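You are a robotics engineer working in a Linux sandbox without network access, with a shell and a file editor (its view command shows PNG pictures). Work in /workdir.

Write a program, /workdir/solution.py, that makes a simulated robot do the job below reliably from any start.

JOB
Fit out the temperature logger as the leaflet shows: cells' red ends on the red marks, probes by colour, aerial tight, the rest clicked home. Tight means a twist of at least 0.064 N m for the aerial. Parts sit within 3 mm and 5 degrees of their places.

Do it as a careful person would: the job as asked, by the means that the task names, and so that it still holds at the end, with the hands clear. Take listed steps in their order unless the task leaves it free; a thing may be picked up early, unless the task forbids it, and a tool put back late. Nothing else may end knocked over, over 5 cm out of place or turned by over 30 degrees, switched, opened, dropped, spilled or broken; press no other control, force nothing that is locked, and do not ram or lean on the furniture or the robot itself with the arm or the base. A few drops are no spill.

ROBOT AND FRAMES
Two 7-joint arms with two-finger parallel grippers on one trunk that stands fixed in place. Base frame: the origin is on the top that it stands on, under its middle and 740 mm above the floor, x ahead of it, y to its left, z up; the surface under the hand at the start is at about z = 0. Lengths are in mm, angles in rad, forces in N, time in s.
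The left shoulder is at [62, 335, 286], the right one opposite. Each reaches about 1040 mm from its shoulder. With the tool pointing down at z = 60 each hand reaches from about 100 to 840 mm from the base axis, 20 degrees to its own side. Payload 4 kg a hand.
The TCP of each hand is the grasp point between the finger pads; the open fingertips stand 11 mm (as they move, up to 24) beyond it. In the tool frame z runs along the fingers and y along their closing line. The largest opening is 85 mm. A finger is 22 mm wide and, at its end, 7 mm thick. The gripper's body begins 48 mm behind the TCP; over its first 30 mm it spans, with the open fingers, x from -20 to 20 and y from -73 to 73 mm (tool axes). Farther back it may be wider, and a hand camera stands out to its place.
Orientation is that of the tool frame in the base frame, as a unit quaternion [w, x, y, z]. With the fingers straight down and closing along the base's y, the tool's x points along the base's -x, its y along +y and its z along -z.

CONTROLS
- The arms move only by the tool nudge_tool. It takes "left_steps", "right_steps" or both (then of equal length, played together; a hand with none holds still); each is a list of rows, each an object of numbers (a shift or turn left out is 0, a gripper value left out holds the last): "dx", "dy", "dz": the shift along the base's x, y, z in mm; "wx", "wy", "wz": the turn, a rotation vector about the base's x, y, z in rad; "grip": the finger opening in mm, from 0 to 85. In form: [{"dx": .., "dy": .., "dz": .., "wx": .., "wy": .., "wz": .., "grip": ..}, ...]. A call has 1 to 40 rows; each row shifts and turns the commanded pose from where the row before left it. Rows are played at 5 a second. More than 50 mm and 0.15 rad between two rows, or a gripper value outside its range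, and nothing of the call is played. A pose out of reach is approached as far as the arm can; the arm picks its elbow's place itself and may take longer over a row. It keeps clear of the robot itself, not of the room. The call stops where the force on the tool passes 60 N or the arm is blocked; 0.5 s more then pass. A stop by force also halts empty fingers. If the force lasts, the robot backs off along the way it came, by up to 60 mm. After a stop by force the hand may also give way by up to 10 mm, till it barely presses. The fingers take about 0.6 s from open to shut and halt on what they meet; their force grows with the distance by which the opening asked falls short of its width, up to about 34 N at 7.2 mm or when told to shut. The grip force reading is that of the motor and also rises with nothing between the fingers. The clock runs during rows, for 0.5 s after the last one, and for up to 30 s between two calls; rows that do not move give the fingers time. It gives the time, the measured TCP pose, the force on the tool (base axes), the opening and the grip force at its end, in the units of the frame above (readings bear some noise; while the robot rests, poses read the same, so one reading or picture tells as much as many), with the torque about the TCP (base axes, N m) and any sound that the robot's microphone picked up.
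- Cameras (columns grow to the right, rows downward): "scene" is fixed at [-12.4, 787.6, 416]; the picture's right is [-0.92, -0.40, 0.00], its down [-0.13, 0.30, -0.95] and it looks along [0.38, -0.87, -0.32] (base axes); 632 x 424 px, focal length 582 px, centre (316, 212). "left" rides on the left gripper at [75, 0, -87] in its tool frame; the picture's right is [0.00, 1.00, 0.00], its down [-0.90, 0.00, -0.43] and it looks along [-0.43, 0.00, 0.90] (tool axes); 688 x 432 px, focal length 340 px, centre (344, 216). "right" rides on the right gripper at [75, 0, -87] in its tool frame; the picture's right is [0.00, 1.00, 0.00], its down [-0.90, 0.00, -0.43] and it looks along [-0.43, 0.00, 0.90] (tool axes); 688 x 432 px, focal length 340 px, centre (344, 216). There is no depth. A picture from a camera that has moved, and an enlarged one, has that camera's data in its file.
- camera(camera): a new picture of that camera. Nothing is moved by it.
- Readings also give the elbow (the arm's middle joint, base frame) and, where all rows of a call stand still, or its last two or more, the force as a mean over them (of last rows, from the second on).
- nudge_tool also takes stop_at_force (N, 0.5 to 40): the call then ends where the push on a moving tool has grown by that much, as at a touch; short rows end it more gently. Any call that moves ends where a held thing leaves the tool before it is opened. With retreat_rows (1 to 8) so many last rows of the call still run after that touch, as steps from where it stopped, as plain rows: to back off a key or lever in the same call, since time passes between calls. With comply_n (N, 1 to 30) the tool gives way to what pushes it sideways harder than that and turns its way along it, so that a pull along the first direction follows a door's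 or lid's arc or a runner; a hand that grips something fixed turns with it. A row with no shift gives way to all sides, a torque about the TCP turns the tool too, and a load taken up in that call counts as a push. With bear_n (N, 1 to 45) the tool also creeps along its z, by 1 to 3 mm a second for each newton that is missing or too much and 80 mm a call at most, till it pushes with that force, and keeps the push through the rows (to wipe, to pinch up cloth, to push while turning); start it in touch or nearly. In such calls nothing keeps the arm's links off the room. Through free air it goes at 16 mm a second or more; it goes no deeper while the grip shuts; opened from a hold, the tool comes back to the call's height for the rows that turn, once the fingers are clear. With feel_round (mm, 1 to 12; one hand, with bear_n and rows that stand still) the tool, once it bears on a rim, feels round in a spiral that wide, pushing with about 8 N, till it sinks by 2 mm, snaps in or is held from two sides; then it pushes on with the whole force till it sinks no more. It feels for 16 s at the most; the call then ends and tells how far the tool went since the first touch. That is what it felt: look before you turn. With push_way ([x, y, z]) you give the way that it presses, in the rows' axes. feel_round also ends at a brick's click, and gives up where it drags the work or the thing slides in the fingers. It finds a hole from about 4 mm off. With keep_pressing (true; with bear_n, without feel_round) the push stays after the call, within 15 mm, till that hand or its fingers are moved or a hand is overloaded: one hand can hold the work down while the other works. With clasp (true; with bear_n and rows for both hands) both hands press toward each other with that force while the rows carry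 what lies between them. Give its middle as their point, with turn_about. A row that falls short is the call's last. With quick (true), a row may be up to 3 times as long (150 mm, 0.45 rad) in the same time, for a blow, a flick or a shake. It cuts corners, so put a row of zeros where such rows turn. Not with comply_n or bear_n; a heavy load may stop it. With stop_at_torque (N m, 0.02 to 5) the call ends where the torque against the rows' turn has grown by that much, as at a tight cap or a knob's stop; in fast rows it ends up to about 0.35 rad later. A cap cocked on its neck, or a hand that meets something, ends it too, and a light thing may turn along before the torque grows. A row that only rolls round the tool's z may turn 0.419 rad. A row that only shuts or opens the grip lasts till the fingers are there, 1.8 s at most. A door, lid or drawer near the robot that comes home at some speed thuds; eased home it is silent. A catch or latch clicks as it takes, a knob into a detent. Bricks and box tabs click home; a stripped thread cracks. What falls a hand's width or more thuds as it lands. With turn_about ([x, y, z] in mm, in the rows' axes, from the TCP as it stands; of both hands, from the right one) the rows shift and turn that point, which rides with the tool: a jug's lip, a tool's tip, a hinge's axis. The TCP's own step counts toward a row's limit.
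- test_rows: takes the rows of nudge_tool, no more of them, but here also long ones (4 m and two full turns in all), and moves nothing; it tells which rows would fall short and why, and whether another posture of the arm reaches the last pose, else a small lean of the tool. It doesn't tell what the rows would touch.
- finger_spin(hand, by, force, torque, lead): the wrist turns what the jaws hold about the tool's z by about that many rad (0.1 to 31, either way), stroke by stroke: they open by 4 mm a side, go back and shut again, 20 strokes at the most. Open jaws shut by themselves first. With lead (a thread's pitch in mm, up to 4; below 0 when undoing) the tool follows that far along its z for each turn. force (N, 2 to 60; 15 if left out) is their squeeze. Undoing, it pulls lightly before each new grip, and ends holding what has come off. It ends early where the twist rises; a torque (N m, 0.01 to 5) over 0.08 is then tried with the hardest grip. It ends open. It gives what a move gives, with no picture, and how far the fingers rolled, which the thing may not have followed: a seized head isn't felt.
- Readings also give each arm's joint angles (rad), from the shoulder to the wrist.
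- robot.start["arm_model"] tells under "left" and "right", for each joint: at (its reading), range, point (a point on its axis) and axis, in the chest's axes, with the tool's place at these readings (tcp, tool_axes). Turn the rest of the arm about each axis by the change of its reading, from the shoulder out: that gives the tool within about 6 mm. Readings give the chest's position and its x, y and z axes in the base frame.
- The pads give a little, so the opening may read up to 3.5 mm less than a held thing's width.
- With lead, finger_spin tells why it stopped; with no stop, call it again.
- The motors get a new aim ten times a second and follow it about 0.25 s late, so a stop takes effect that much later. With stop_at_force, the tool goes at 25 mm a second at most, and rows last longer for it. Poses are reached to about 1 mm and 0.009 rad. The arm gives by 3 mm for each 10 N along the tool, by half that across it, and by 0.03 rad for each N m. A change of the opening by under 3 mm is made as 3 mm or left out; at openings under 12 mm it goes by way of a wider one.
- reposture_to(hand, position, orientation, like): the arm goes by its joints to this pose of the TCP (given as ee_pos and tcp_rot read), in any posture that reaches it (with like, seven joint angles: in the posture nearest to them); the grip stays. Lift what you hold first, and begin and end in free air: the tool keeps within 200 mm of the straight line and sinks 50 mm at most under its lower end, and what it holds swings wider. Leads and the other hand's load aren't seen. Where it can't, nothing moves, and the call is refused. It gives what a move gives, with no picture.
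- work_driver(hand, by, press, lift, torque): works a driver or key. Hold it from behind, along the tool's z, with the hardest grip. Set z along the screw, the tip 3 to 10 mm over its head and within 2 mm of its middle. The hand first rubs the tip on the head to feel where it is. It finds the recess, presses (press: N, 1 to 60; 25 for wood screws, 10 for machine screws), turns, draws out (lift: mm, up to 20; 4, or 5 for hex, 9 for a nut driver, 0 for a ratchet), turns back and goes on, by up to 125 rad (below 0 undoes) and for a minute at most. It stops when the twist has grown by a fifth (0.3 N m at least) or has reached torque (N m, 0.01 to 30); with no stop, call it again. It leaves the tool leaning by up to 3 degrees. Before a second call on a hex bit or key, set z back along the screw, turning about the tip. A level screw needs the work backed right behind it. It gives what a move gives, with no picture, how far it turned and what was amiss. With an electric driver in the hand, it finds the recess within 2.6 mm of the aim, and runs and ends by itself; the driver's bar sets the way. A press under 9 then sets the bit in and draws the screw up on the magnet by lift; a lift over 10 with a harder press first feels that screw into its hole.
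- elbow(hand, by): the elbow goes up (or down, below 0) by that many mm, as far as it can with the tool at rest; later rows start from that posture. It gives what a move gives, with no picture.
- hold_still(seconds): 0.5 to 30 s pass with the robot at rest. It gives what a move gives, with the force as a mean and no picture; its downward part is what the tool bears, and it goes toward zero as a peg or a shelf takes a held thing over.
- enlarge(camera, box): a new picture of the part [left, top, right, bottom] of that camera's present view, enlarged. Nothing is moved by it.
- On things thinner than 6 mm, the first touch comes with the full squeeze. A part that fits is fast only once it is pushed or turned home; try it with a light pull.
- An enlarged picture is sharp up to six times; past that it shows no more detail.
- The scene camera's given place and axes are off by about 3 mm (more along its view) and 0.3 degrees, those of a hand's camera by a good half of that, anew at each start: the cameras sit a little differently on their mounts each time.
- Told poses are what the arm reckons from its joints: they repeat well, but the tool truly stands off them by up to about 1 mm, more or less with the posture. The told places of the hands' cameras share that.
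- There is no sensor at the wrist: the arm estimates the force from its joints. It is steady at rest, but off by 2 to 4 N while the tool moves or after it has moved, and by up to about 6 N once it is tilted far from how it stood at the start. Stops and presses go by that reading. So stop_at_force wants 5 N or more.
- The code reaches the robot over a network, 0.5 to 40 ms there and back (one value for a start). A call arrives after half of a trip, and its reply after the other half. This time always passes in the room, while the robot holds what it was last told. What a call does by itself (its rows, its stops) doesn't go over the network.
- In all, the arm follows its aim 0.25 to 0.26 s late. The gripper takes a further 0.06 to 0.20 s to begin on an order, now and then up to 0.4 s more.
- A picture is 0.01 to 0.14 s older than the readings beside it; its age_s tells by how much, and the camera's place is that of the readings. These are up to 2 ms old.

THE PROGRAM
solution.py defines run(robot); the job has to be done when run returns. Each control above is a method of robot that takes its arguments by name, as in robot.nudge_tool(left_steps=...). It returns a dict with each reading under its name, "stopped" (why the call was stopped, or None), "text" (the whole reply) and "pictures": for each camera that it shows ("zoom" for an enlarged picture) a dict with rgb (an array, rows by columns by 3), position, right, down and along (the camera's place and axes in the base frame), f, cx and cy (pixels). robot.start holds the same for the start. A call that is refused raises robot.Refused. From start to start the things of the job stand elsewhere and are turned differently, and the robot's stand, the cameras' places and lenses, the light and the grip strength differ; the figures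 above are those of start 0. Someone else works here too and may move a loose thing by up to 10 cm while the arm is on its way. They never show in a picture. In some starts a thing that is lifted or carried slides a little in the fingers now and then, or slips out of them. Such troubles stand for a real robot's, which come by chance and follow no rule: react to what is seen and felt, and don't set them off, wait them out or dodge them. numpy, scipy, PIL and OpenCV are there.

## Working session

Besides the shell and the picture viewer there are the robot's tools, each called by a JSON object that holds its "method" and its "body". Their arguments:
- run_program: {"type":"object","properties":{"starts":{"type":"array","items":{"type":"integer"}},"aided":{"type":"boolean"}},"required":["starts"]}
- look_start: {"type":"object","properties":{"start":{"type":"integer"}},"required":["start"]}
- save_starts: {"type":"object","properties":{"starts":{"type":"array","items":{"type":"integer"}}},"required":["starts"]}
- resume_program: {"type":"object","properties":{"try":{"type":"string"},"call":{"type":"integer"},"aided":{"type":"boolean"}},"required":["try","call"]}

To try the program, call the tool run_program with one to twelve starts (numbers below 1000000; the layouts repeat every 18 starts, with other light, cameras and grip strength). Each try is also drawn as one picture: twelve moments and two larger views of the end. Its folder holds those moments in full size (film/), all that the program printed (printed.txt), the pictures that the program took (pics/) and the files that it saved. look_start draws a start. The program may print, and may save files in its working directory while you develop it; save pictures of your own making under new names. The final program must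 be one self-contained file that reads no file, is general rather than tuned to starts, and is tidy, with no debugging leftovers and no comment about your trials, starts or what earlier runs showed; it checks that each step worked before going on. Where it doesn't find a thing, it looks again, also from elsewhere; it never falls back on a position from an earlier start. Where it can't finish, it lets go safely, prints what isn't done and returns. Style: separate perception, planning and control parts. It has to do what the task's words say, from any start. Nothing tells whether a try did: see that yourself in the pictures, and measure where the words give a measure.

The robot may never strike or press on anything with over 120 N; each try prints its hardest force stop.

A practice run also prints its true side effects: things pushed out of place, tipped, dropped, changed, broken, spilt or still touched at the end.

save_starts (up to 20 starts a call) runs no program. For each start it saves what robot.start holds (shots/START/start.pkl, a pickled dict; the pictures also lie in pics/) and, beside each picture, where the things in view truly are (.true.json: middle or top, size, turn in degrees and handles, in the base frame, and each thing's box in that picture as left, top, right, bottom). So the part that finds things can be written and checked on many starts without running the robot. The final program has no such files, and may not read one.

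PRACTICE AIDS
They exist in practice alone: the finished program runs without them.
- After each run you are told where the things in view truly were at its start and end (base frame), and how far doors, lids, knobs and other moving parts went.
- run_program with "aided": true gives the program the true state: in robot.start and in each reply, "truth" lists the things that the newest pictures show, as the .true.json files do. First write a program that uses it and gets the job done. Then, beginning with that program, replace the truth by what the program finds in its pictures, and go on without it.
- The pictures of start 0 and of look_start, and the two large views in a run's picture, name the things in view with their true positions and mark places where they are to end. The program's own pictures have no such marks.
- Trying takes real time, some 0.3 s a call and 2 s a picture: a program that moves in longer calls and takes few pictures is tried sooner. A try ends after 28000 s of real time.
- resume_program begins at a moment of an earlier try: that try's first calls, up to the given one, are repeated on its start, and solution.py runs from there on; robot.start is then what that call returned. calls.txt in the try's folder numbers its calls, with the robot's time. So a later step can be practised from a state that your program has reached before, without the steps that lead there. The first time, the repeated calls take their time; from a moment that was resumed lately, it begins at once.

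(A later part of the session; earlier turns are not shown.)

{"method": "run_program", "body": {"starts": [0,16], "aided": true}}

```text
start 0: the program ran to its end; ended at 898 s after 647 calls; force stops 0; side effects: none; picture: runs/013_start0/film.png
truly, at the start (base frame, mm): logger case middle [352.0, 6.0, 29.0], turned -100.0 degrees; lithium cell middle [343.0, 308.0, 23.0], turned -3.0 degrees; lithium cell middle [263.0, 113.0, 13.0], turned 163.0 degrees; battery cover middle [440.0, 303.0, 28.0], turned -118.0 degrees; display module middle [260.0, -161.0, 12.0], turned 24.0 degrees; memory stick middle [369.0, -217.0, 16.0], turned 150.0 degrees; aerial middle [351.0, -304.0, 53.0], turned -96.0 degrees; red probe middle [411.0, -240.0, 55.0], turned -96.0 degrees; yellow probe middle [404.0, -316.0, 55.0], turned -96.0 degrees; green probe middle [415.0, -203.0, 55.0], turned -96.0 degrees; purple probe middle [407.0, -278.0, 55.0], turned -96.0 degrees; logger leaflet middle [587.0, -47.0, 133.0], turned -94.0 degrees; probe board middle [352.0, -254.0, 13.0], turned -96.0 degrees; battery board middle [376.0, 272.0, 7.0], turned -93.0 degrees
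truly, at the end (base frame, mm): logger case middle [352.0, 6.0, 29.0], turned -100.0 degrees; lithium cell middle [343.0, 308.0, 23.0], turned -3.0 degrees; lithium cell middle [263.0, 113.0, 13.0], turned 163.0 degrees; battery cover middle [440.0, 303.0, 28.0], turned -118.0 degrees; display module middle [260.0, -161.0, 12.0], turned 24.0 degrees; memory stick middle [369.0, -217.0, 16.0], turned 150.0 degrees; aerial middle [351.0, -304.0, 53.0], turned -96.0 degrees; red probe middle [411.0, -240.0, 55.0], turned -96.0 degrees; yellow probe middle [404.0, -316.0, 55.0], turned -96.0 degrees; green probe middle [415.0, -203.0, 55.0], turned -96.0 degrees; purple probe middle [407.0, -278.0, 55.0], turned -96.0 degrees
Setback: the display is not to be seen.
Setback: the display is not to be seen.
Setback: the display is not to be seen.
Setback: the display is not to be seen.
Setback: there is no place to look from.
Setback: the aerial is not to be seen.
Setback: the aerial is not to be seen.
Setback: the aerial is not to be seen.
Setback: the aerial is not to be seen.
Setback: the aerial is not to be seen.
Not fitted: first cell, second cell, cover, display, memory stick, aerial, purple probe, green probe, yellow probe, red probe.

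start 16: the program ran to its end; ended at 605 s after 466 calls; force stops 0; side effects: none; picture: runs/013_start16/film.png
truly, at the start (base frame, mm): logger case middle [284.0, 68.0, 29.0], turned -78.0 degrees; lithium cell middle [298.0, 401.0, 23.0], turned -7.0 degrees; lithium cell middle [339.0, 291.0, 23.0], turned 83.0 degrees; battery cover middle [365.0, 409.0, 28.0], turned -92.0 degrees; display module middle [333.0, -109.0, 22.0], turned 94.0 degrees; memory stick middle [275.0, -209.0, 35.0], turned -95.0 degrees; aerial middle [327.0, -214.0, 53.0], turned -95.0 degrees; red probe middle [387.0, -150.0, 55.0], turned -95.0 degrees; yellow probe middle [380.0, -226.0, 55.0], turned -95.0 degrees; green probe middle [390.0, -112.0, 55.0], turned -95.0 degrees; purple probe middle [383.0, -188.0, 55.0], turned -95.0 degrees; logger leaflet middle [552.0, 42.0, 133.0], turned -85.0 degrees; battery board middle [328.0, 362.0, 7.0], turned -97.0 degrees; probe board middle [327.0, -164.0, 13.0], turned -95.0 degrees
truly, at the end (base frame, mm): logger case middle [284.0, 68.0, 29.0], turned -78.0 degrees; battery cover middle [236.0, 57.0, 52.0], turned -78.0 degrees; display module middle [269.0, 121.0, 40.0], turned -78.0 degrees; memory stick middle [288.0, 36.0, 52.0], turned -78.0 degrees; aerial middle [327.0, -214.0, 53.0], turned -95.0 degrees; red probe middle [387.0, -150.0, 55.0], turned -95.0 degrees; yellow probe middle [380.0, -226.0, 55.0], turned -95.0 degrees; green probe middle [390.0, -112.0, 55.0], turned -95.0 degrees; purple probe middle [383.0, -188.0, 55.0], turned -95.0 degrees; battery board middle [328.0, 362.0, 7.0], turned -97.0 degrees
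[263 362s] short left None [234.7  59.3  96.6]r[ 139.7 -113.1    1.1] [234.2  61.7 103.9]r[ 139.7 -113.1    1.8] [1.004, 0.382, 0.016, 2.222, -0.016, 0.525, 0.384] 
Setback: the left arm did not get where it was sent.
[331 460s] short left None [269.3 120.5  93.6]r[-178.2  -18.8    2.3] [268.7 120.2 101.2]r[-178.1  -18.8    1.3] [1.084, 0.382, 0.401, 2.278, -0.298, 0.559, -0.66] 
Setback: the left arm did not get where it was sent.
Setback: no press yet.
Setback: no press yet.
Setback: no press yet.
Setback: no press yet.
Setback: no press yet.
Setback: no press yet.
Setback: no press yet.
Setback: no press yet.
Setback: no press yet.
Not fitted: memory stick, aerial, purple probe, green probe, yellow probe, red probe.
```

```bash
cd /workdir && ls && wc -l src/*.py && cat runs/013_start0/log.txt | head -100
```

```text
build.py
dev
pics
runs
shots
solution.py
src
src_bak1
start0
view
  131 src/a_geometry.py
  339 src/b_models.py
  534 src/c_perception.py
  369 src/d_planning.py
  467 src/e_control.py
   76 src/kin.py
 1916 total
[23 36s] find case [352.2   7.6  29.8] tilt0 0.49 True <6v> ERR[2.1 1.3] #1
[23 36s] find leaflet [565.9 -43.4 133.9] tilt0 0.49 True <6v> ERR[-0.5  2.3] #2
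[42 63s] calibrate case [351.2   6.5  29.8] tilt0 0.65 [-0.2 -0.1 -1.5] <6v> ERR[1.2 0.2] #3
[63 94s] calibrate case [351.    6.7  29.8] tilt0 0.68 [-1.4  0.3 -0.8] <6v> ERR[1.  0.3] #4
[63 94s] find probe board [ 350.3 -254.    14. ] tilt0 0.40 True <6v> ERR[-1.7  0. ] #5
[63 94s] find battery board [373.9 271.5   6.6] tilt0 0.49 True <6v> ERR[-2.1 -0.5] #6
[72 104s] track battery board [374.5 273.1   6.7] tilt0 0.45 True <3v> ERR[-1.5  1.1] #7
[72 104s] find first cell [341.3 308.6  24.4] tilt88 0.53 True <3v> ERR[-1.7  0.6  1.4] #8
[72 104s] find second cell [236.9 107.   23.3] tilt82 0.47 True <3v> ERR[-26.1  -6.   10.3] #9
[72 104s] find cover [439.8 303.4  28.5] tilt2 0.71 True <3v> ERR[-0.2  0.4  0.5] #10
[83 123s] track probe board [ 350.6 -252.9   14. ] tilt0 0.42 True <3v> ERR[-1.4  1.1] #11
[83 123s] find memory stick [ 367.7 -216.1   18.2] tilt95 0.46 True <3v> ERR[-1.3  0.9  2.2] #12
[83 123s] find purple probe [ 407.  -278.    57.5] tilt1 0.53 True <3v> ERR[-0.  -0.   2.5] #13
[83 123s] find green probe [ 414.7 -202.2   57. ] tilt1 0.49 True <3v> ERR[-0.3  0.8  2. ] #14
[83 123s] find yellow probe [ 402.9 -315.7   57.6] tilt0 0.56 True <3v> ERR[-1.1  0.3  2.6] #15
[83 123s] find red probe [ 410.5 -240.1   57.4] tilt1 0.57 True <3v> ERR[-0.5 -0.1  2.4] #16
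[83 123s] find display [ 259.  -160.    13.2] tilt27 0.33 False <3v> ERR[-1.   1.   1.2] #17
[83 123s] find aerial [ 352.2 -103.5   12.8] tilt93 0.38 False <3v> ERR[  1.2 200.5 -40.2] #18
[83 123s] find display [ 673.1 -248.3   49.9] tilt156 0.14 False <6v> ERR[413.1 -87.3  37.9] #19
[83 123s] find aerial [ 656.9 -226.8   57.8] tilt98 0.26 False <6v> ERR[305.9  77.2   4.8] #20
[105 160s] track probe board [ 350.2 -253.7   14.6] tilt0 0.45 True <4v> ERR[-1.8  0.3] #21
[105 160s] track battery board [373.4 271.4   6.9] tilt0 0.46 True <3v> ERR[-2.6 -0.6] #22
[105 160s] track first cell [342.  308.2  21.1] tilt80 0.47 True <4v> ERR[-1.   0.2 -1.9] #23
[105 160s] track second cell [235.2 109.8  28.9] tilt86 0.07 False <6v> ERR[-27.8  -3.2  15.9] #24
[105 160s] find second cell [263.1 112.6  16.9] tilt93 0.41 True <6v> ERR[ 0.1 -0.4  3.9] #25
[105 160s] track cover [439.9 303.5  29.1] tilt3 0.55 True <3v> ERR[-0.1  0.5  1.1] #26
[105 160s] track memory stick [ 367.2 -216.6   19. ] tilt89 0.56 True <4v> ERR[-1.8  0.4  3. ] #27
[105 160s] track purple probe [ 406.7 -278.2   58.5] tilt3 0.44 True <3v> ERR[-0.3 -0.2  3.5] #28
[105 160s] track green probe [ 414.5 -203.    59.8] tilt2 0.53 True <4v> ERR[-0.5 -0.   4.8] #29
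[105 160s] track yellow probe [ 402.4 -315.3   58. ] tilt1 0.44 True <3v> ERR[-1.6  0.7  3. ] #30
[105 160s] track red probe [ 411.  -240.5   59.4] tilt2 0.52 True <3v> ERR[-0.  -0.5  4.4] #31
[105 160s] find display [ 565.7 -249.1   83.8] tilt168 0.11 False <6v> ERR[305.7 -88.1  71.8] #32
[125 185s] track probe board [ 350.1 -253.8   14.9] tilt0 0.45 True <4v> ERR[-1.9  0.3] #33
[125 185s] track battery board [373.6 271.4   7.1] tilt0 0.58 True <4v> ERR[-2.4 -0.6] #34
[125 185s] track first cell [342.2 307.4  18.6] tilt85 0.51 True <4v> ERR[-0.8 -0.6 -4.4] #35
[125 185s] track second cell [262.9 112.3  16.8] tilt93 0.40 True <5v> ERR[-0.1 -0.7  3.8] #36
[125 185s] track cover [439.7 303.3  29.2] tilt2 0.61 True <4v> ERR[-0.3  0.3  1.2] #37
[125 185s] track memory stick [ 367.3 -215.8   20.5] tilt87 0.55 True <4v> ERR[-1.7  1.2  4.5] #38
[125 185s] track purple probe [ 406.2 -278.7   58.7] tilt4 0.49 True <3v> ERR[-0.8 -0.7  3.7] #39
[125 185s] track green probe [ 414.4 -202.5   60.1] tilt1 0.51 True <4v> ERR[-0.6  0.5  5.1] #40
[125 185s] track yellow probe [ 402.3 -315.6   58.8] tilt0 0.46 True <3v> ERR[-1.7  0.4  3.8] #41
[125 185s] track red probe [ 410.5 -239.6   59.4] tilt3 0.50 True <4v> ERR[-0.5  0.4  4.4] #42
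[125 185s] find display [ 673.  -243.    47.4] tilt158 0.15 False <6v> ERR[413.  -82.   35.4] #43
[125] Setback: the display is not to be seen.
[145 210s] track probe board [ 350.2 -253.7   15.2] tilt0 0.45 True <4v> ERR[-1.8  0.3] #44
[145 210s] track battery board [373.4 271.5   7.3] tilt0 0.46 True <3v> ERR[-2.6 -0.5] #45
[145 210s] track first cell [341.2 308.3  18.9] tilt85 0.48 True <4v> ERR[-1.8  0.3 -4.1] #46
[145 210s] track second cell [263.2 112.7  17.3] tilt93 0.36 True <6v> ERR[ 0.2 -0.3  4.3] #47
[145 210s] track cover [440.1 303.9  29.1] tilt2 0.55 True <3v> ERR[0.1 0.9 1.1] #48
[145 210s] track memory stick [ 367.2 -216.    19.9] tilt87 0.57 True <4v> ERR[-1.8  1.   3.9] #49
[145 210s] track purple probe [ 406.5 -277.9   58.6] tilt3 0.43 True <3v> ERR[-0.5  0.1  3.6] #50
[145 210s] track green probe [ 414.7 -201.7   59.5] tilt2 0.55 True <4v> ERR[-0.3  1.3  4.5] #51
[145 210s] track yellow probe [ 402.2 -314.9   59.2] tilt1 0.40 True <2v> ERR[-1.8  1.1  4.2] #52
[145 210s] track red probe [ 411.  -240.4   59.4] tilt2 0.55 True <3v> ERR[-0.  -0.4  4.4] #53
[145 210s] find display [ 667.5 -246.4   55.2] tilt166 0.18 False <6v> ERR[407.5 -85.4  43.2] #54
[165 235s] track probe board [ 350.1 -253.8   15.4] tilt0 0.45 True <4v> ERR[-1.9  0.2] #55
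[165 235s] track battery board [373.6 271.5   7.4] tilt0 0.55 True <4v> ERR[-2.4 -0.5] #56
[165 235s] track first cell [341.4 307.9  18. ] tilt89 0.50 True <4v> ERR[-1.6 -0.1 -5. ] #57
[165 235s] track second cell [263.1 112.4  17.3] tilt93 0.40 True <5v> ERR[ 0.1 -0.6  4.3] #58
[165 235s] track cover [438.8 303.9  31.3] tilt2 0.59 True <4v> ERR[-1.2  0.9  3.3] #59
[165 235s] track memory stick [ 367.3 -215.5   20.6] tilt86 0.55 True <4v> ERR[-1.7  1.5  4.6] #60
[165 235s] track purple probe [ 406.6 -278.6   58.8] tilt3 0.47 True <3v> ERR[-0.4 -0.6  3.8] #61
[165 235s] track green probe [ 414.5 -201.6   59.6] tilt3 0.47 True <4v> ERR[-0.5  1.4  4.6] #62
[165 235s] track yellow probe [ 402.5 -314.6   59.6] tilt3 0.46 True <3v> ERR[-1.5  1.4  4.6] #63
[165 235s] track red probe [ 410.8 -239.6   59.1] tilt3 0.47 True <3v> ERR[-0.2  0.4  4.1] #64
[165 235s] find display [ 667.2 -255.4   57.4] tilt168 0.15 False <6v> ERR[407.2 -94.4  45.4] #65
[165] Setback: the display is not to be seen.
[185 259s] track probe board [ 350.4 -253.8   15.4] tilt0 0.46 True <4v> ERR[-1.6  0.2] #66
[185 259s] track battery board [373.5 271.6   7.5] tilt0 0.46 True <3v> ERR[-2.5 -0.4] #67
[185 259s] track first cell [341.7 308.1  19.3] tilt81 0.45 True <4v> ERR[-1.3  0.1 -3.7] #68
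[185 259s] track second cell [263.4 112.5  17.9] tilt94 0.39 True <6v> ERR[ 0.4 -0.5  4.9] #69
[185 259s] track cover [440.  303.8  29.4] tilt2 0.57 True <3v> ERR[-0.   0.8  1.4] #70
[185 259s] track memory stick [ 367.4 -216.2   19.8] tilt88 0.57 True <4v> ERR[-1.6  0.8  3.8] #71
[185 259s] track purple probe [ 406.5 -277.8   59.3] tilt3 0.43 True <3v> ERR[-0.5  0.2  4.3] #72
[185 259s] track green probe [ 414.5 -202.9   60.2] tilt2 0.53 True <4v> ERR[-0.5  0.1  5.2] #73
[185 259s] track yellow probe [ 402.7 -315.2   60.5] tilt2 0.39 True <2v> ERR[-1.3  0.8  5.5] #74
[185 259s] track red probe [ 410.8 -240.7   59.8] tilt3 0.52 True <3v> ERR[-0.2 -0.7  4.8] #75
[185 259s] find display [ 560.8 -247.5   69.6] tilt117 0.27 True <6v> ERR[300.8 -86.5  57.6] #76
[196 282s] find display [ 595.  -216.6   60.1] tilt147 0.22 False <3v> ERR[335.  -55.6  48.1] #77
[216 312s] track probe board [ 349.8 -253.9   15.4] tilt0 0.46 True <4v> ERR[-2.2  0.2] #78
[216 312s] track battery board [373.4 271.7   7.5] tilt0 0.55 True <4v> ERR[-2.6 -0.3] #79
[216 312s] track first cell [343.  307.7  20.6] tilt77 0.50 True <4v> ERR[-0.  -0.3 -2.4] #80
[216 312s] track second cell [263.  112.6  17.3] tilt93 0.40 True <5v> ERR[ 0.  -0.4  4.3] #81
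[216 312s] track cover [439.5 303.4  29.2] tilt2 0.61 True <4v> ERR[-0.5  0.4  1.2] #82
[216 312s] track memory stick [ 367.2 -215.6   20.1] tilt87 0.53 True <4v> ERR[-1.8  1.4  4.1] #83
[216 312s] track purple probe [ 406.1 -278.5   58.4] tilt4 0.52 True <3v> ERR[-0.9 -0.5  3.4] #84
[216 312s] track green probe [ 414.1 -200.8   59.9] tilt4 0.50 True <4v> ERR[-0.9  2.2  4.9] #85
[216 312s] track yellow probe [ 402.  -313.8   59.2] tilt3 0.46 True <3v> ERR[-2.   2.2  4.2] #86
[216 312s] track red probe [ 410.4 -238.9   59.6] tilt3 0.51 True <3v> ERR[-0.6  1.1  4.6] #87
[216 312s] find display [ 673.  -233.5   47.4] tilt159 0.21 False <6v> ERR[413.  -72.5  35.4] #88
[216] Setback: the display is not to be seen.
[228 336s] find display [ 704.8 -144.5   72.8] tilt85 0.38 False <3v> ERR[444.8  16.5  60.8] #89
[243 359s] find display [ 717.9 -135.1   38. ] tilt111 0.08 False <3v> ERR[457.9  25.9  26. ] #90
[265 385s] track probe board [ 350.2 -253.8   15.3] tilt0 0.45 True <4v> ERR[-1.8  0.2] #91
[265 385s] track battery board [373.2 271.4   7.5] tilt0 0.45 True <3v> ERR[-2.8 -0.6] #92
[265 385s] track first cell [341.4 308.6  17.1] tilt85 0.46 True <4v> ERR[-1.6  0.6 -5.9] #93
[265 385s] track second cell [263.1 112.4  17.5] tilt94 0.38 True <6v> ERR[ 0.1 -0.6  4.5] #94
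[265 385s] track cover [439.6 303.3  29.1] tilt1 0.55 True <3v> ERR[-0.4  0.3  1.1] #95
[265 385s] track memory stick [ 367.2 -216.1   19.6] tilt88 0.56 True <4v> ERR[-1.8  0.9  3.6] #96
[265 385s] track purple probe [ 406.4 -278.1   58.4] tilt3 0.45 True <3v> ERR[-0.6 -0.1  3.4] #97
```

```bash
cd /workdir && cat src/a_geometry.py src/b_models.py
```

```text
"""Fits out the temperature logger: cells, cover, display, memory stick, aerial, probes.

The file has five parts: geometry, models, perception, planning and control.
Lengths are in mm, angles in rad, forces in N. A pose is a 4 x 4 matrix.
"""
import collections
import functools
import itertools
import math
from dataclasses import dataclass

import cv2
import numpy as np
from scipy.ndimage import gaussian_filter
from scipy.spatial import ConvexHull
from scipy.spatial.transform import Rotation

# =====================================================================================
# Geometry
# =====================================================================================

X, Y, Z = np.eye(3)


def unit(v):
    v = np.asarray(v, float)
    return v / np.maximum(np.linalg.norm(v, axis=-1, keepdims=True), 1e-12)


def wrap(angle):
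    return (angle + math.pi) % math.tau - math.pi


def rot(vector):
    """The rotation matrix of a rotation vector."""
    return cv2.Rodrigues(np.asarray(vector, float))[0]


def rotvec(matrix):
    return Rotation.from_matrix(matrix[:3, :3]).as_rotvec()


def rot_between(a, b):
    """The smallest rotation that takes direction a to direction b."""
    axis = np.cross(a, b)
    if np.linalg.norm(axis) < 1e-9:
        axis = np.cross(a, X if abs(unit(a)[0]) < 0.9 else Y)
    return rot(unit(axis) * angle_between(a, b))


def angle_between(a, b):
    return math.acos(float(np.clip(unit(a) @ unit(b), -1, 1)))


def frame(rotation=None, place=(0, 0, 0)):
    pose = np.eye(4)
    if rotation is not None:
        pose[:3, :3] = rotation
    pose[:3, 3] = place
    return pose


def flat(x, y, z, yaw=0.0):
    return frame(rot(Z * yaw), (x, y, z))


def inverse(pose):
    return frame(pose[:3, :3].T, -pose[:3, :3].T @ pose[:3, 3])


def carry(pose, points):
    """Points of a frame, expressed in its parent."""
    return np.asarray(points, float) @ pose[:3, :3].T + pose[:3, 3]


def shifted(pose, by):
    return frame(pose[:3, :3], pose[:3, 3] + by)


def turned_about(pose, rotation, pivot):
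    """The pose after a turn about a point of its own frame."""
    after = rotation @ pose[:3, :3]
    return frame(after, carry(pose, pivot) - after @ pivot)


def yaw_of(pose):
    return math.atan2(pose[1, 0], pose[0, 0])


def distance(a, b):
    return float(np.linalg.norm(a[:3, 3] - b[:3, 3]))


def turn_between(a, b):
    return float(np.linalg.norm(rotvec(a[:3, :3] @ b[:3, :3].T)))


def ramp(value, zero_at, one_at):
    return np.clip((value - zero_at) / (one_at - zero_at), 0, 1)


def disc(radius):
    return cv2.getStructuringElement(cv2.MORPH_ELLIPSE, (2 * radius + 1,) * 2)


TOOL_DOWN = np.diag([-1.0, 1.0, -1.0])
CAMERA_PLACE = np.array([75.0, 0.0, -87.0])


def tool_rotation(heading, lean=(0, 0, 0)):
    """Fingers down with the camera facing along heading, then leant by a level rotation vector."""
    return rot(lean) @ rot(Z * heading) @ TOOL_DOWN


def heading_and_lean(pose):
    lean = rot_between(-Z, pose[:3, 2])
    return yaw_of(lean.T @ pose[:3, :3] @ TOOL_DOWN), rotvec(lean)


def tool_line(start, end, extra_turns=0, step=15.0, turn_step=0.1):
    """Tool poses on a straight line; the heading goes the short way, plus whole extra turns."""
    heading, lean = heading_and_lean(start)
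    end_heading, end_lean = heading_and_lean(end)
    spin = wrap(end_heading - heading) + math.tau * extra_turns
    turn = abs(spin) + np.linalg.norm(end_lean - lean)
    count = max(1, math.ceil(distance(start, end) / step), math.ceil(turn / turn_step))
    return [frame(tool_rotation(heading + s * spin, lean + s * (end_lean - lean)),
                  start[:3, 3] + s * (end[:3, 3] - start[:3, 3]))
            for s in np.arange(1, count + 1) / count]




# =====================================================================================
# Models
# =====================================================================================

PLAIN, PRINT, DARK, WHITE, BEIGE, SCREEN, RED, ORANGE, YELLOW, GREEN, TEAL, PURPLE = range(12)
NOTHING = -1


class Solid:
    """A convex body of one colour. A very thin one stands for a printed mark."""

    def __init__(self, colour, corners):
        hull = ConvexHull(corners)
        self.colour = colour
        self.corners = hull.points[hull.vertices]
        self.centre = (self.corners.min(0) + self.corners.max(0)) / 2
        self.radius = np.linalg.norm(self.corners - self.centre, axis=1).max()
        self.triangles = hull.points[hull.simplices]
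        self.planes, self.face_of = np.unique(hull.equations.round(5) + 0.0, axis=0,
                                              return_inverse=True)
        pairs = [(i, k, j) for i, others in enumerate(hull.neighbors) for k, j in enumerate(others)
                 if self.face_of[i] < self.face_of[j]]
        self.edges = np.array([np.delete(self.triangles[i], k, axis=0) for i, k, _ in pairs])
        self.edge_faces = np.array([self.face_of[[i, j]] for i, _, j in pairs])

    def heights(self, points):
        """How far points lie above the plane of each face."""
        return points @ self.planes[:, :3].T + self.planes[:, 3]

    def cast(self, origins, directions):
        """How far each ray goes before it enters the solid; infinite where it misses."""
        slope = directions @ self.planes[:, :3].T
        slope[np.abs(slope) < 1e-9] = 1e-9
        reach = -self.heights(origins) / slope
        enter = np.where(slope < 0, reach, 0).max(1)
        return np.where(enter < np.where(slope > 0, reach, np.inf).min(1), enter, np.inf)

    def skin(self, spacing):
        """Points spread evenly over the surface, with their normals and the area of each."""
        a, b, c = self.triangles.transpose(1, 0, 2)
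        areas = np.cumsum(np.linalg.norm(np.cross(b - a, c - a), axis=1) / 2)
        count = max(10, int(areas[-1] / spacing ** 2))
        steps = np.arange(count) + 0.5
        which = np.searchsorted(areas, steps * areas[-1] / count)
        u, v = np.outer((0.7548777, 0.5698403), steps)[..., None] % 1
        u, v = np.where(u + v > 1, (1 - u, 1 - v), (u, v))
        points = a[which] + u * (b - a)[which] + v * (c - a)[which]
        return points, self.planes[self.face_of[which], :3], np.full(count, areas[-1] / count)

    def wires(self, spacing):
        """Points along all edges."""
        return np.concatenate([np.linspace(a, b, 2 + int(np.linalg.norm(b - a) / spacing))
                               for a, b in self.edges])

    def outline(self, eye, spacing):
        """Points on the outline as seen from the eye, and the direction of the edge at each."""
        facing = self.heights(eye)[self.edge_faces] > 0
        starts, ends = self.edges[facing[:, 0] != facing[:, 1]].transpose(1, 0, 2)
        seen = np.linalg.norm(np.cross(ends - starts, unit(starts - eye)), axis=1)
        if not len(seen):
            return np.empty((0, 3)), np.empty((0, 3))
        total = np.cumsum(seen)
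        marks = np.arange(spacing / 2, total[-1], spacing)
        which = np.searchsorted(total, marks)
        share = ((total[which] - marks) / seen[which])[:, None]
        return ends[which] + share * (starts - ends)[which], unit(ends - starts)[which]


def block(colour, size, centre, bevel=0.0):
    corners = [np.multiply(signs, np.divide(size, 2) - bevel * (1 - keep))
               for signs in itertools.product((-1, 1), repeat=3) for keep in np.eye(3)]
    return Solid(colour, np.add(corners, centre))


def slab(colour, size, centre, radius):
    """A block whose upright edges are rounded."""
    width, depth, height = np.divide(size, 2) - (radius, radius, 0)
    arc = [(width + radius * math.cos(a), depth + radius * math.sin(a), height)
           for a in np.linspace(0, math.pi / 2, 4)]
    return Solid(colour, [np.multiply(signs, point) + centre for point in arc
                          for signs in itertools.product((-1, 1), repeat=3)])


def turned(colour, profile, x=0.0, y=0.0, sides=24):
    """A solid of revolution about an upright axis; the profile lists radius and height."""
    angles = (np.arange(sides) + 0.5) * math.tau / sides
    grow = 1 + (math.pi / sides) ** 2 / 3
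    return Solid(colour, [(x + grow * r * math.cos(a), y + grow * r * math.sin(a), z)
                          for r, z in profile for a in angles])


def patch(colour, width, depth, x, y, z):
    return block(colour, (width, depth, 0.04), (x, y, z + 0.02))


def spot(colour, diameter, x, y, z):
    return turned(colour, [(diameter / 2, z), (diameter / 2, z + 0.04)], x, y)


class Shape:
    """Solids that move as one."""

    def __init__(self, solids):
        self.solids = solids
        self.corners = np.concatenate([solid.corners for solid in solids])
        self.centre = (self.corners.min(0) + self.corners.max(0)) / 2
        self.radius = np.linalg.norm(self.corners - self.centre, axis=1).max()

    def cast(self, origins, directions):
        """The distance and the colour of what each ray meets first."""
        origins = np.broadcast_to(origins, directions.shape)
        reach, colour = np.full(len(directions), np.inf), np.full(len(directions), NOTHING)
        close = np.flatnonzero(passes_near(self, origins, directions))
        for solid in self.solids if len(close) else ():
            rays = close[passes_near(solid, origins[close], directions[close])]
            if len(rays):
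                hit = solid.cast(origins[rays], directions[rays])
                first = hit < reach[rays]
                reach[rays[first]], colour[rays[first]] = hit[first], solid.colour
        return reach, colour

    def holds(self, points, margin=0.0):
        """Which points lie inside, or within the margin."""
        return np.any([solid.heights(points).max(1) < margin for solid in self.solids], axis=0)

    def cloud(self):
        """Surface points, close enough for checks on room."""
        step = max(3.0, self.radius / 20)
        return thinned(np.concatenate([solid.wires(step) for solid in self.solids]
                                      + [solid.skin(1.5 * step)[0] for solid in self.solids]), step / 3)


def passes_near(body, origins, directions):
    offset = body.centre - origins
    along = np.einsum("ij,ij->i", offset, directions)
    return np.einsum("ij,ij->i", offset, offset) - along ** 2 < body.radius ** 2


def thinned(points, spacing):
    return points[np.unique((points / spacing).round(), axis=0, return_index=True)[1]]


def tip_reach(gap):
    """How far the fingertips stand beyond the TCP."""
    return math.sqrt(57.1 ** 2 - (gap / 2 - 5.6) ** 2) - 32.9


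def link(half_width, radius, start, end):
    """A bar of the finger linkage between two (y, z) points."""
    ring = [(radius * math.cos(a), radius * math.sin(a)) for a in np.arange(8) * math.tau / 8]
    return Solid(DARK, [(x, y + dy, z + dz) for x in (-half_width, half_width)
                        for y, z in (start, end) for dy, dz in ring])


HAND_BODY = Shape([
    block(DARK, (40, 84, 52), (0, 0, -74)), block(DARK, (24, 44, 38), (-45, 0, -102)),
    block(DARK, (30, 32, 32), (81, 0, -98)), block(DARK, (35, 32, 20), (52, 0, -115)),
    block(DARK, (52, 90, 35), (56, 0, -152)), turned(DARK, [(38, -100), (38, -145)], sides=12),
    turned(DARK, [(48, -145), (56, -300), (56, -360)], sides=12)])


@functools.cache
def fingers(gap):
    """Both fingers with their linkages, in the tool frame; the gap is a whole number."""
    tip, solids = tip_reach(gap), []
    for side in (-1, 1):
        face = side * gap / 2
        elbow = (face + side * 27, tip - 49)
        knuckle = (side * (57.5 + 0.1 * gap), -63.5 - 0.29 * gap)
        pad = [(x * width, face + side * y, tip - z) for x in (-1, 1) for y in (0, 7)
               for width, z in ((9.5, 0), (11, 1.5), (11, 37.5))]
        solids += [Solid(DARK, pad), block(DARK, (15, 5.5, 42), (0, face + side * 9.75, tip - 28)),
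                   link(19.5, 6.5, (face + side * 6.5, tip - 43), (side * 13, -78)),
                   link(13, 6, (face + side * 6.5, tip - 43), elbow),
                   link(13, 6, elbow, knuckle), link(13, 6, knuckle, (side * 30, -85))]
    return Shape(solids)


STAND = Shape([turned(PLAIN, [(58, 0), (58, 800)], 60, y, 12) for y in (-330, 330)]
              + [turned(PLAIN, [(54, 0), (54, 45), (45, 85)], sides=12),
                 block(PLAIN, (182, 62, 32), (-27, 0, 94)),
                 Solid(PLAIN, [(x + back, y, z) for x in (-20, 20) for y in (-20, 20)
                               for back, z in ((0, 100), (-150, 800))])])
WALL = Shape([block(PLAIN, (400, 1600, 800), (200, 0, 400))])
UNKNOWN = Shape([block(PLAIN, (500, 1200, 270), (550, 0, 135))])


@dataclass
class Handling:
    """How a part is held and fitted.

    grips: the axes along which the jaws can close on it, each with its width there.
    parks: the directions that may point down when it is laid on the bare table, the best first.
    depth: how far over its seat it can first meet the case.  force: the push that takes it home.
    lean: the most that the hand may lean while it is fitted.
    """
    grips: tuple
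    parks: tuple
    depth: float
    force: float
    lean: float


class Kind(Shape):
    """What a thing looks like and how it can lie.

    keys: groups of colours that it is first picked out by.  proof: the support that a sighting needs.
    downs: the directions, in its own frame, that point down when it rests.
    spins: how many turns about its z leave it looking the same.
    level: the height of its frame, for a thing that always stands flat on the table.
    """

    def __init__(self, solids, keys, proof, downs=(-Z,), spins=1, handling=None, level=None):
        super().__init__(solids)
        self.keys, self.proof, self.handling, self.level = keys, proof, handling, level
        self.downs = unit(downs)
        self.rests = [rot_between(down, -Z) for down in self.downs]
        self.twins = np.array([flat(0, 0, 0, k * math.tau / spins) for k in range(spins)])
        self.is_round = spins > 4

    def underside(self, pose):
        """Of the directions that can point down at rest, the one that does so most in the pose."""
        downs = np.concatenate([carry(twin, self.downs) for twin in self.twins])
        return downs[(downs @ pose[2, :3]).argmin()]

    def settled(self, pose):
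        """The pose with a round part's roll taken out, and made level if it is all but so."""
        if self.is_round:
            pose = pose @ flat(0, 0, 0, math.atan2(-pose[2, 1], -pose[2, 0]))
        down = pose[:3, :3] @ self.underside(pose)
        if angle_between(down, -Z) > 0.045:
            return pose
        return turned_about(pose, rot_between(down, -Z), self.centre)

    def nearest_twin(self, pose, like):
        """Of the poses that look the same as the first, the one turned least from the second."""
        relative = pose[:3, :3].T @ like[:3, :3]
        spin = math.atan2(relative[1, 0] - relative[0, 1], relative[0, 0] + relative[1, 1])
        step = 1e-6 if self.is_round else math.tau / len(self.twins)
        return pose @ flat(0, 0, 0, step * round(spin / step))

    def flecks(self):
        """Open surface points: their places, normals, areas and colours."""
        parts = []
        for solid in self.solids:
            points, normals, areas = solid.skin(min(self.radius / 6, solid.radius / 2.5))
            keep = ~self.holds(points + 0.02 * normals) & (solid.colour != PLAIN)
            parts.append((points[keep], normals[keep], areas[keep],
                          np.full(keep.sum(), solid.colour)))
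        return [np.concatenate(column) for column in zip(*parts)]


CASE_HEIGHT = 37.0
SOCKETS = {PURPLE: (30, 40), GREEN: (-8, 40), YELLOW: (-46, 40), RED: (-84, 40)}
DISPLAY_SLOT, STICK_SLOT, STUD, BAY_Y, BAY_XS = (-55, -5), (30, -5), (84, 40), -51, (28.5, -28.5)


def case_solids():
    solids = [slab(WHITE, (210.4, 150.4, 2.5), (0, -2, -1.25), 3),
              slab(PLAIN, (210, 150, CASE_HEIGHT - 2.5), (0, -2, -1.25 - CASE_HEIGHT / 2), 3),
              patch(DARK, 34.5, 16.5, *DISPLAY_SLOT, 0), patch(DARK, 22.3, 14.9, *STICK_SLOT, 0),
              turned(PLAIN, [(6.2, 0), (6.2, 3.3)], *STUD, 6), turned(PLAIN, [(3, 3), (3, 10.5)], *STUD)]
    solids += [spot(colour, 24.6, x, y, 0) for colour, (x, y) in SOCKETS.items()]
    solids += [block(DARK, (5.2, 24.7, 19), (x, BAY_Y, 9.5)) for x in (-57.1, 0, 57.1)]
    for x in BAY_XS:
        solids += [patch(DARK, 50.5, 21.6, x + 0.8, BAY_Y, 0), patch(RED, 13.5, 18.7, x + 17.6, BAY_Y, 0.04)]
        solids += [block(DARK, (5.7, 3.3, 12), (x + dx, BAY_Y + dy, 6))
                   for dx in (-20, 20) for dy in (-15.2, 15.2)]
    return solids


def probe_kind(colour):
    return Kind([turned(PLAIN, [(2.4, -14), (3, -13.4), (3, 0)]),
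                 turned(colour, [(7.4, 0), (7.9, 0.6), (7.9, 26.5), (3.4, 33.5)]),
                 turned(PLAIN, [(2.5, 33.5), (2.5, 71.3), (1.2, 72.8)])],
                [[colour]], 0.33, (-Z, X), 24, Handling(((Y, 15.8),), (X,), 15, 22, 0.9))


CASE = Kind(case_solids(), [[PURPLE], [GREEN], [YELLOW]], 0.27, level=CASE_HEIGHT)
CELL = Kind([turned(DARK, [(12.4, -25), (13, -24.4), (13, 12.2)]),
             turned(RED, [(13, 12.2), (13, 23.8)]), turned(PLAIN, [(3.5, 23.8), (3.5, 25)])],
            [[RED]], 0.33, (X, -Z), 24, Handling(((Y, 26), (Z, 50)), (X,), 20, 16, 0.45))
COVER = Kind([block(TEAL, (128, 42, 32), (0, 0, 16), 0.8), patch(PLAIN, 122, 36, 0, 0, -0.04)],
             [[TEAL]], 0.33, (-Z, Y, Z), 2, Handling(((Y, 42), (Z, 32)), (-Z,), 26, 22, 0.3))
DISPLAY = Kind([block(DARK, (54, 34, 16), (0, 0, 8), 1.1), block(PLAIN, (24, 6, 8), (0, 0, -4)),
                patch(SCREEN, 46.5, 18.5, 0, 4.7, 16)]
               + [spot(ORANGE, 6, x, -10.8, 16) for x in (-13.6, 0, 13.6)],
               [[DARK, SCREEN, ORANGE], [SCREEN]], 0.4,
               (-Z, (0, 0.55, -1), (0, -0.55, -1), Y, -Y, X, -X, Z), 1,
               Handling(((X, 54), (Y, 34)), ((0, 0.55, -1), (0, -0.55, -1), Y, -Y), 9, 23, 0.7))
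STICK = Kind([block(ORANGE, (19, 12, 34), (0, 0, 17), 0.9), block(PLAIN, (12, 4.5, 11), (0, 0, -5.5))],
             [[ORANGE]], 0.33, (Y, X, -Z, Z), 2, Handling(((X, 19), (Y, 12), (Z, 45)), (Y, X), 12, 20, 0.9))
AERIAL = Kind([turned(DARK, [(8.5, 0), (8.5, 19), (5.7, 29.5)]),
               turned(DARK, [(5.7, 29.5), (4.4, 83), (3.2, 84.6), (1.2, 85)])],
              [[DARK]], 0.55, (-Z, X), 24, Handling(((Y, 17),), (-Z, X), 8, 6, 0.05))
PROBES = {colour: probe_kind(colour) for colour in SOCKETS}
PROBE_BOARD = Kind([block(BEIGE, (169.5, 169.5, 10), (0, 0, 5)), slab(PLAIN, (144, 22, 16), (0, 58, 18), 3),
                    slab(PLAIN, (48, 28, 10), (-40, -35, 15), 3), patch(DARK, 26, 8, -40, -35, 20),
                    slab(PLAIN, (24, 16, 14), (50, -48, 17), 3), patch(DARK, 13.5, 6.5, 50, -48, 24)],
                   [[BEIGE]], 0.3, level=0)
BATTERY_BOARD = Kind([block(BEIGE, (159.5, 169.5, 10), (0, 0, 5))], [[BEIGE]], 0.3, spins=2, level=0)
LEAFLET = Kind([Solid(PRINT, [(x, y + back, z) for x in (-210, 210) for back in (0, 0.5)
                              for y, z in ((-95.6, 0), (53.9, 266))])], [], 0.3, level=0)


@dataclass(eq=False)
class Thing:
    """One thing on the table; its pose is None while it isn't known.

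    A part also has a seat, the pose that it is to end in, in the case's frame. It is fast once it
    has been pushed or screwed home, and fitted once it has been seen in its seat after that.
    """
    name: str
    kind: Shape
    pose: np.ndarray = None
    last_place: np.ndarray = None
    seat: np.ndarray = None
    fast: bool = False
    fitted: bool = False

    @property
    def middle(self):
        return carry(self.pose, self.kind.centre)


def job_parts():
    """The parts in the leaflet's order."""
    cells = [Thing(f"{name} cell", CELL, seat=frame(rot(Y * math.pi / 2), (x, BAY_Y, 12)))
             for name, x in zip(("first", "second"), BAY_XS)]
    probes = [Thing(f"{name} probe", PROBES[colour], seat=flat(*SOCKETS[colour], -1))
              for name, colour in (("purple", PURPLE), ("green", GREEN), ("yellow", YELLOW), ("red", RED))]
    return [*cells, Thing("cover", COVER, seat=flat(0, BAY_Y, -1)),
            Thing("display", DISPLAY, seat=flat(*DISPLAY_SLOT, -1)),
            Thing("memory stick", STICK, seat=flat(*STICK_SLOT, -1)),
            Thing("aerial", AERIAL, seat=flat(*STUD, 2.5)), *probes]
```

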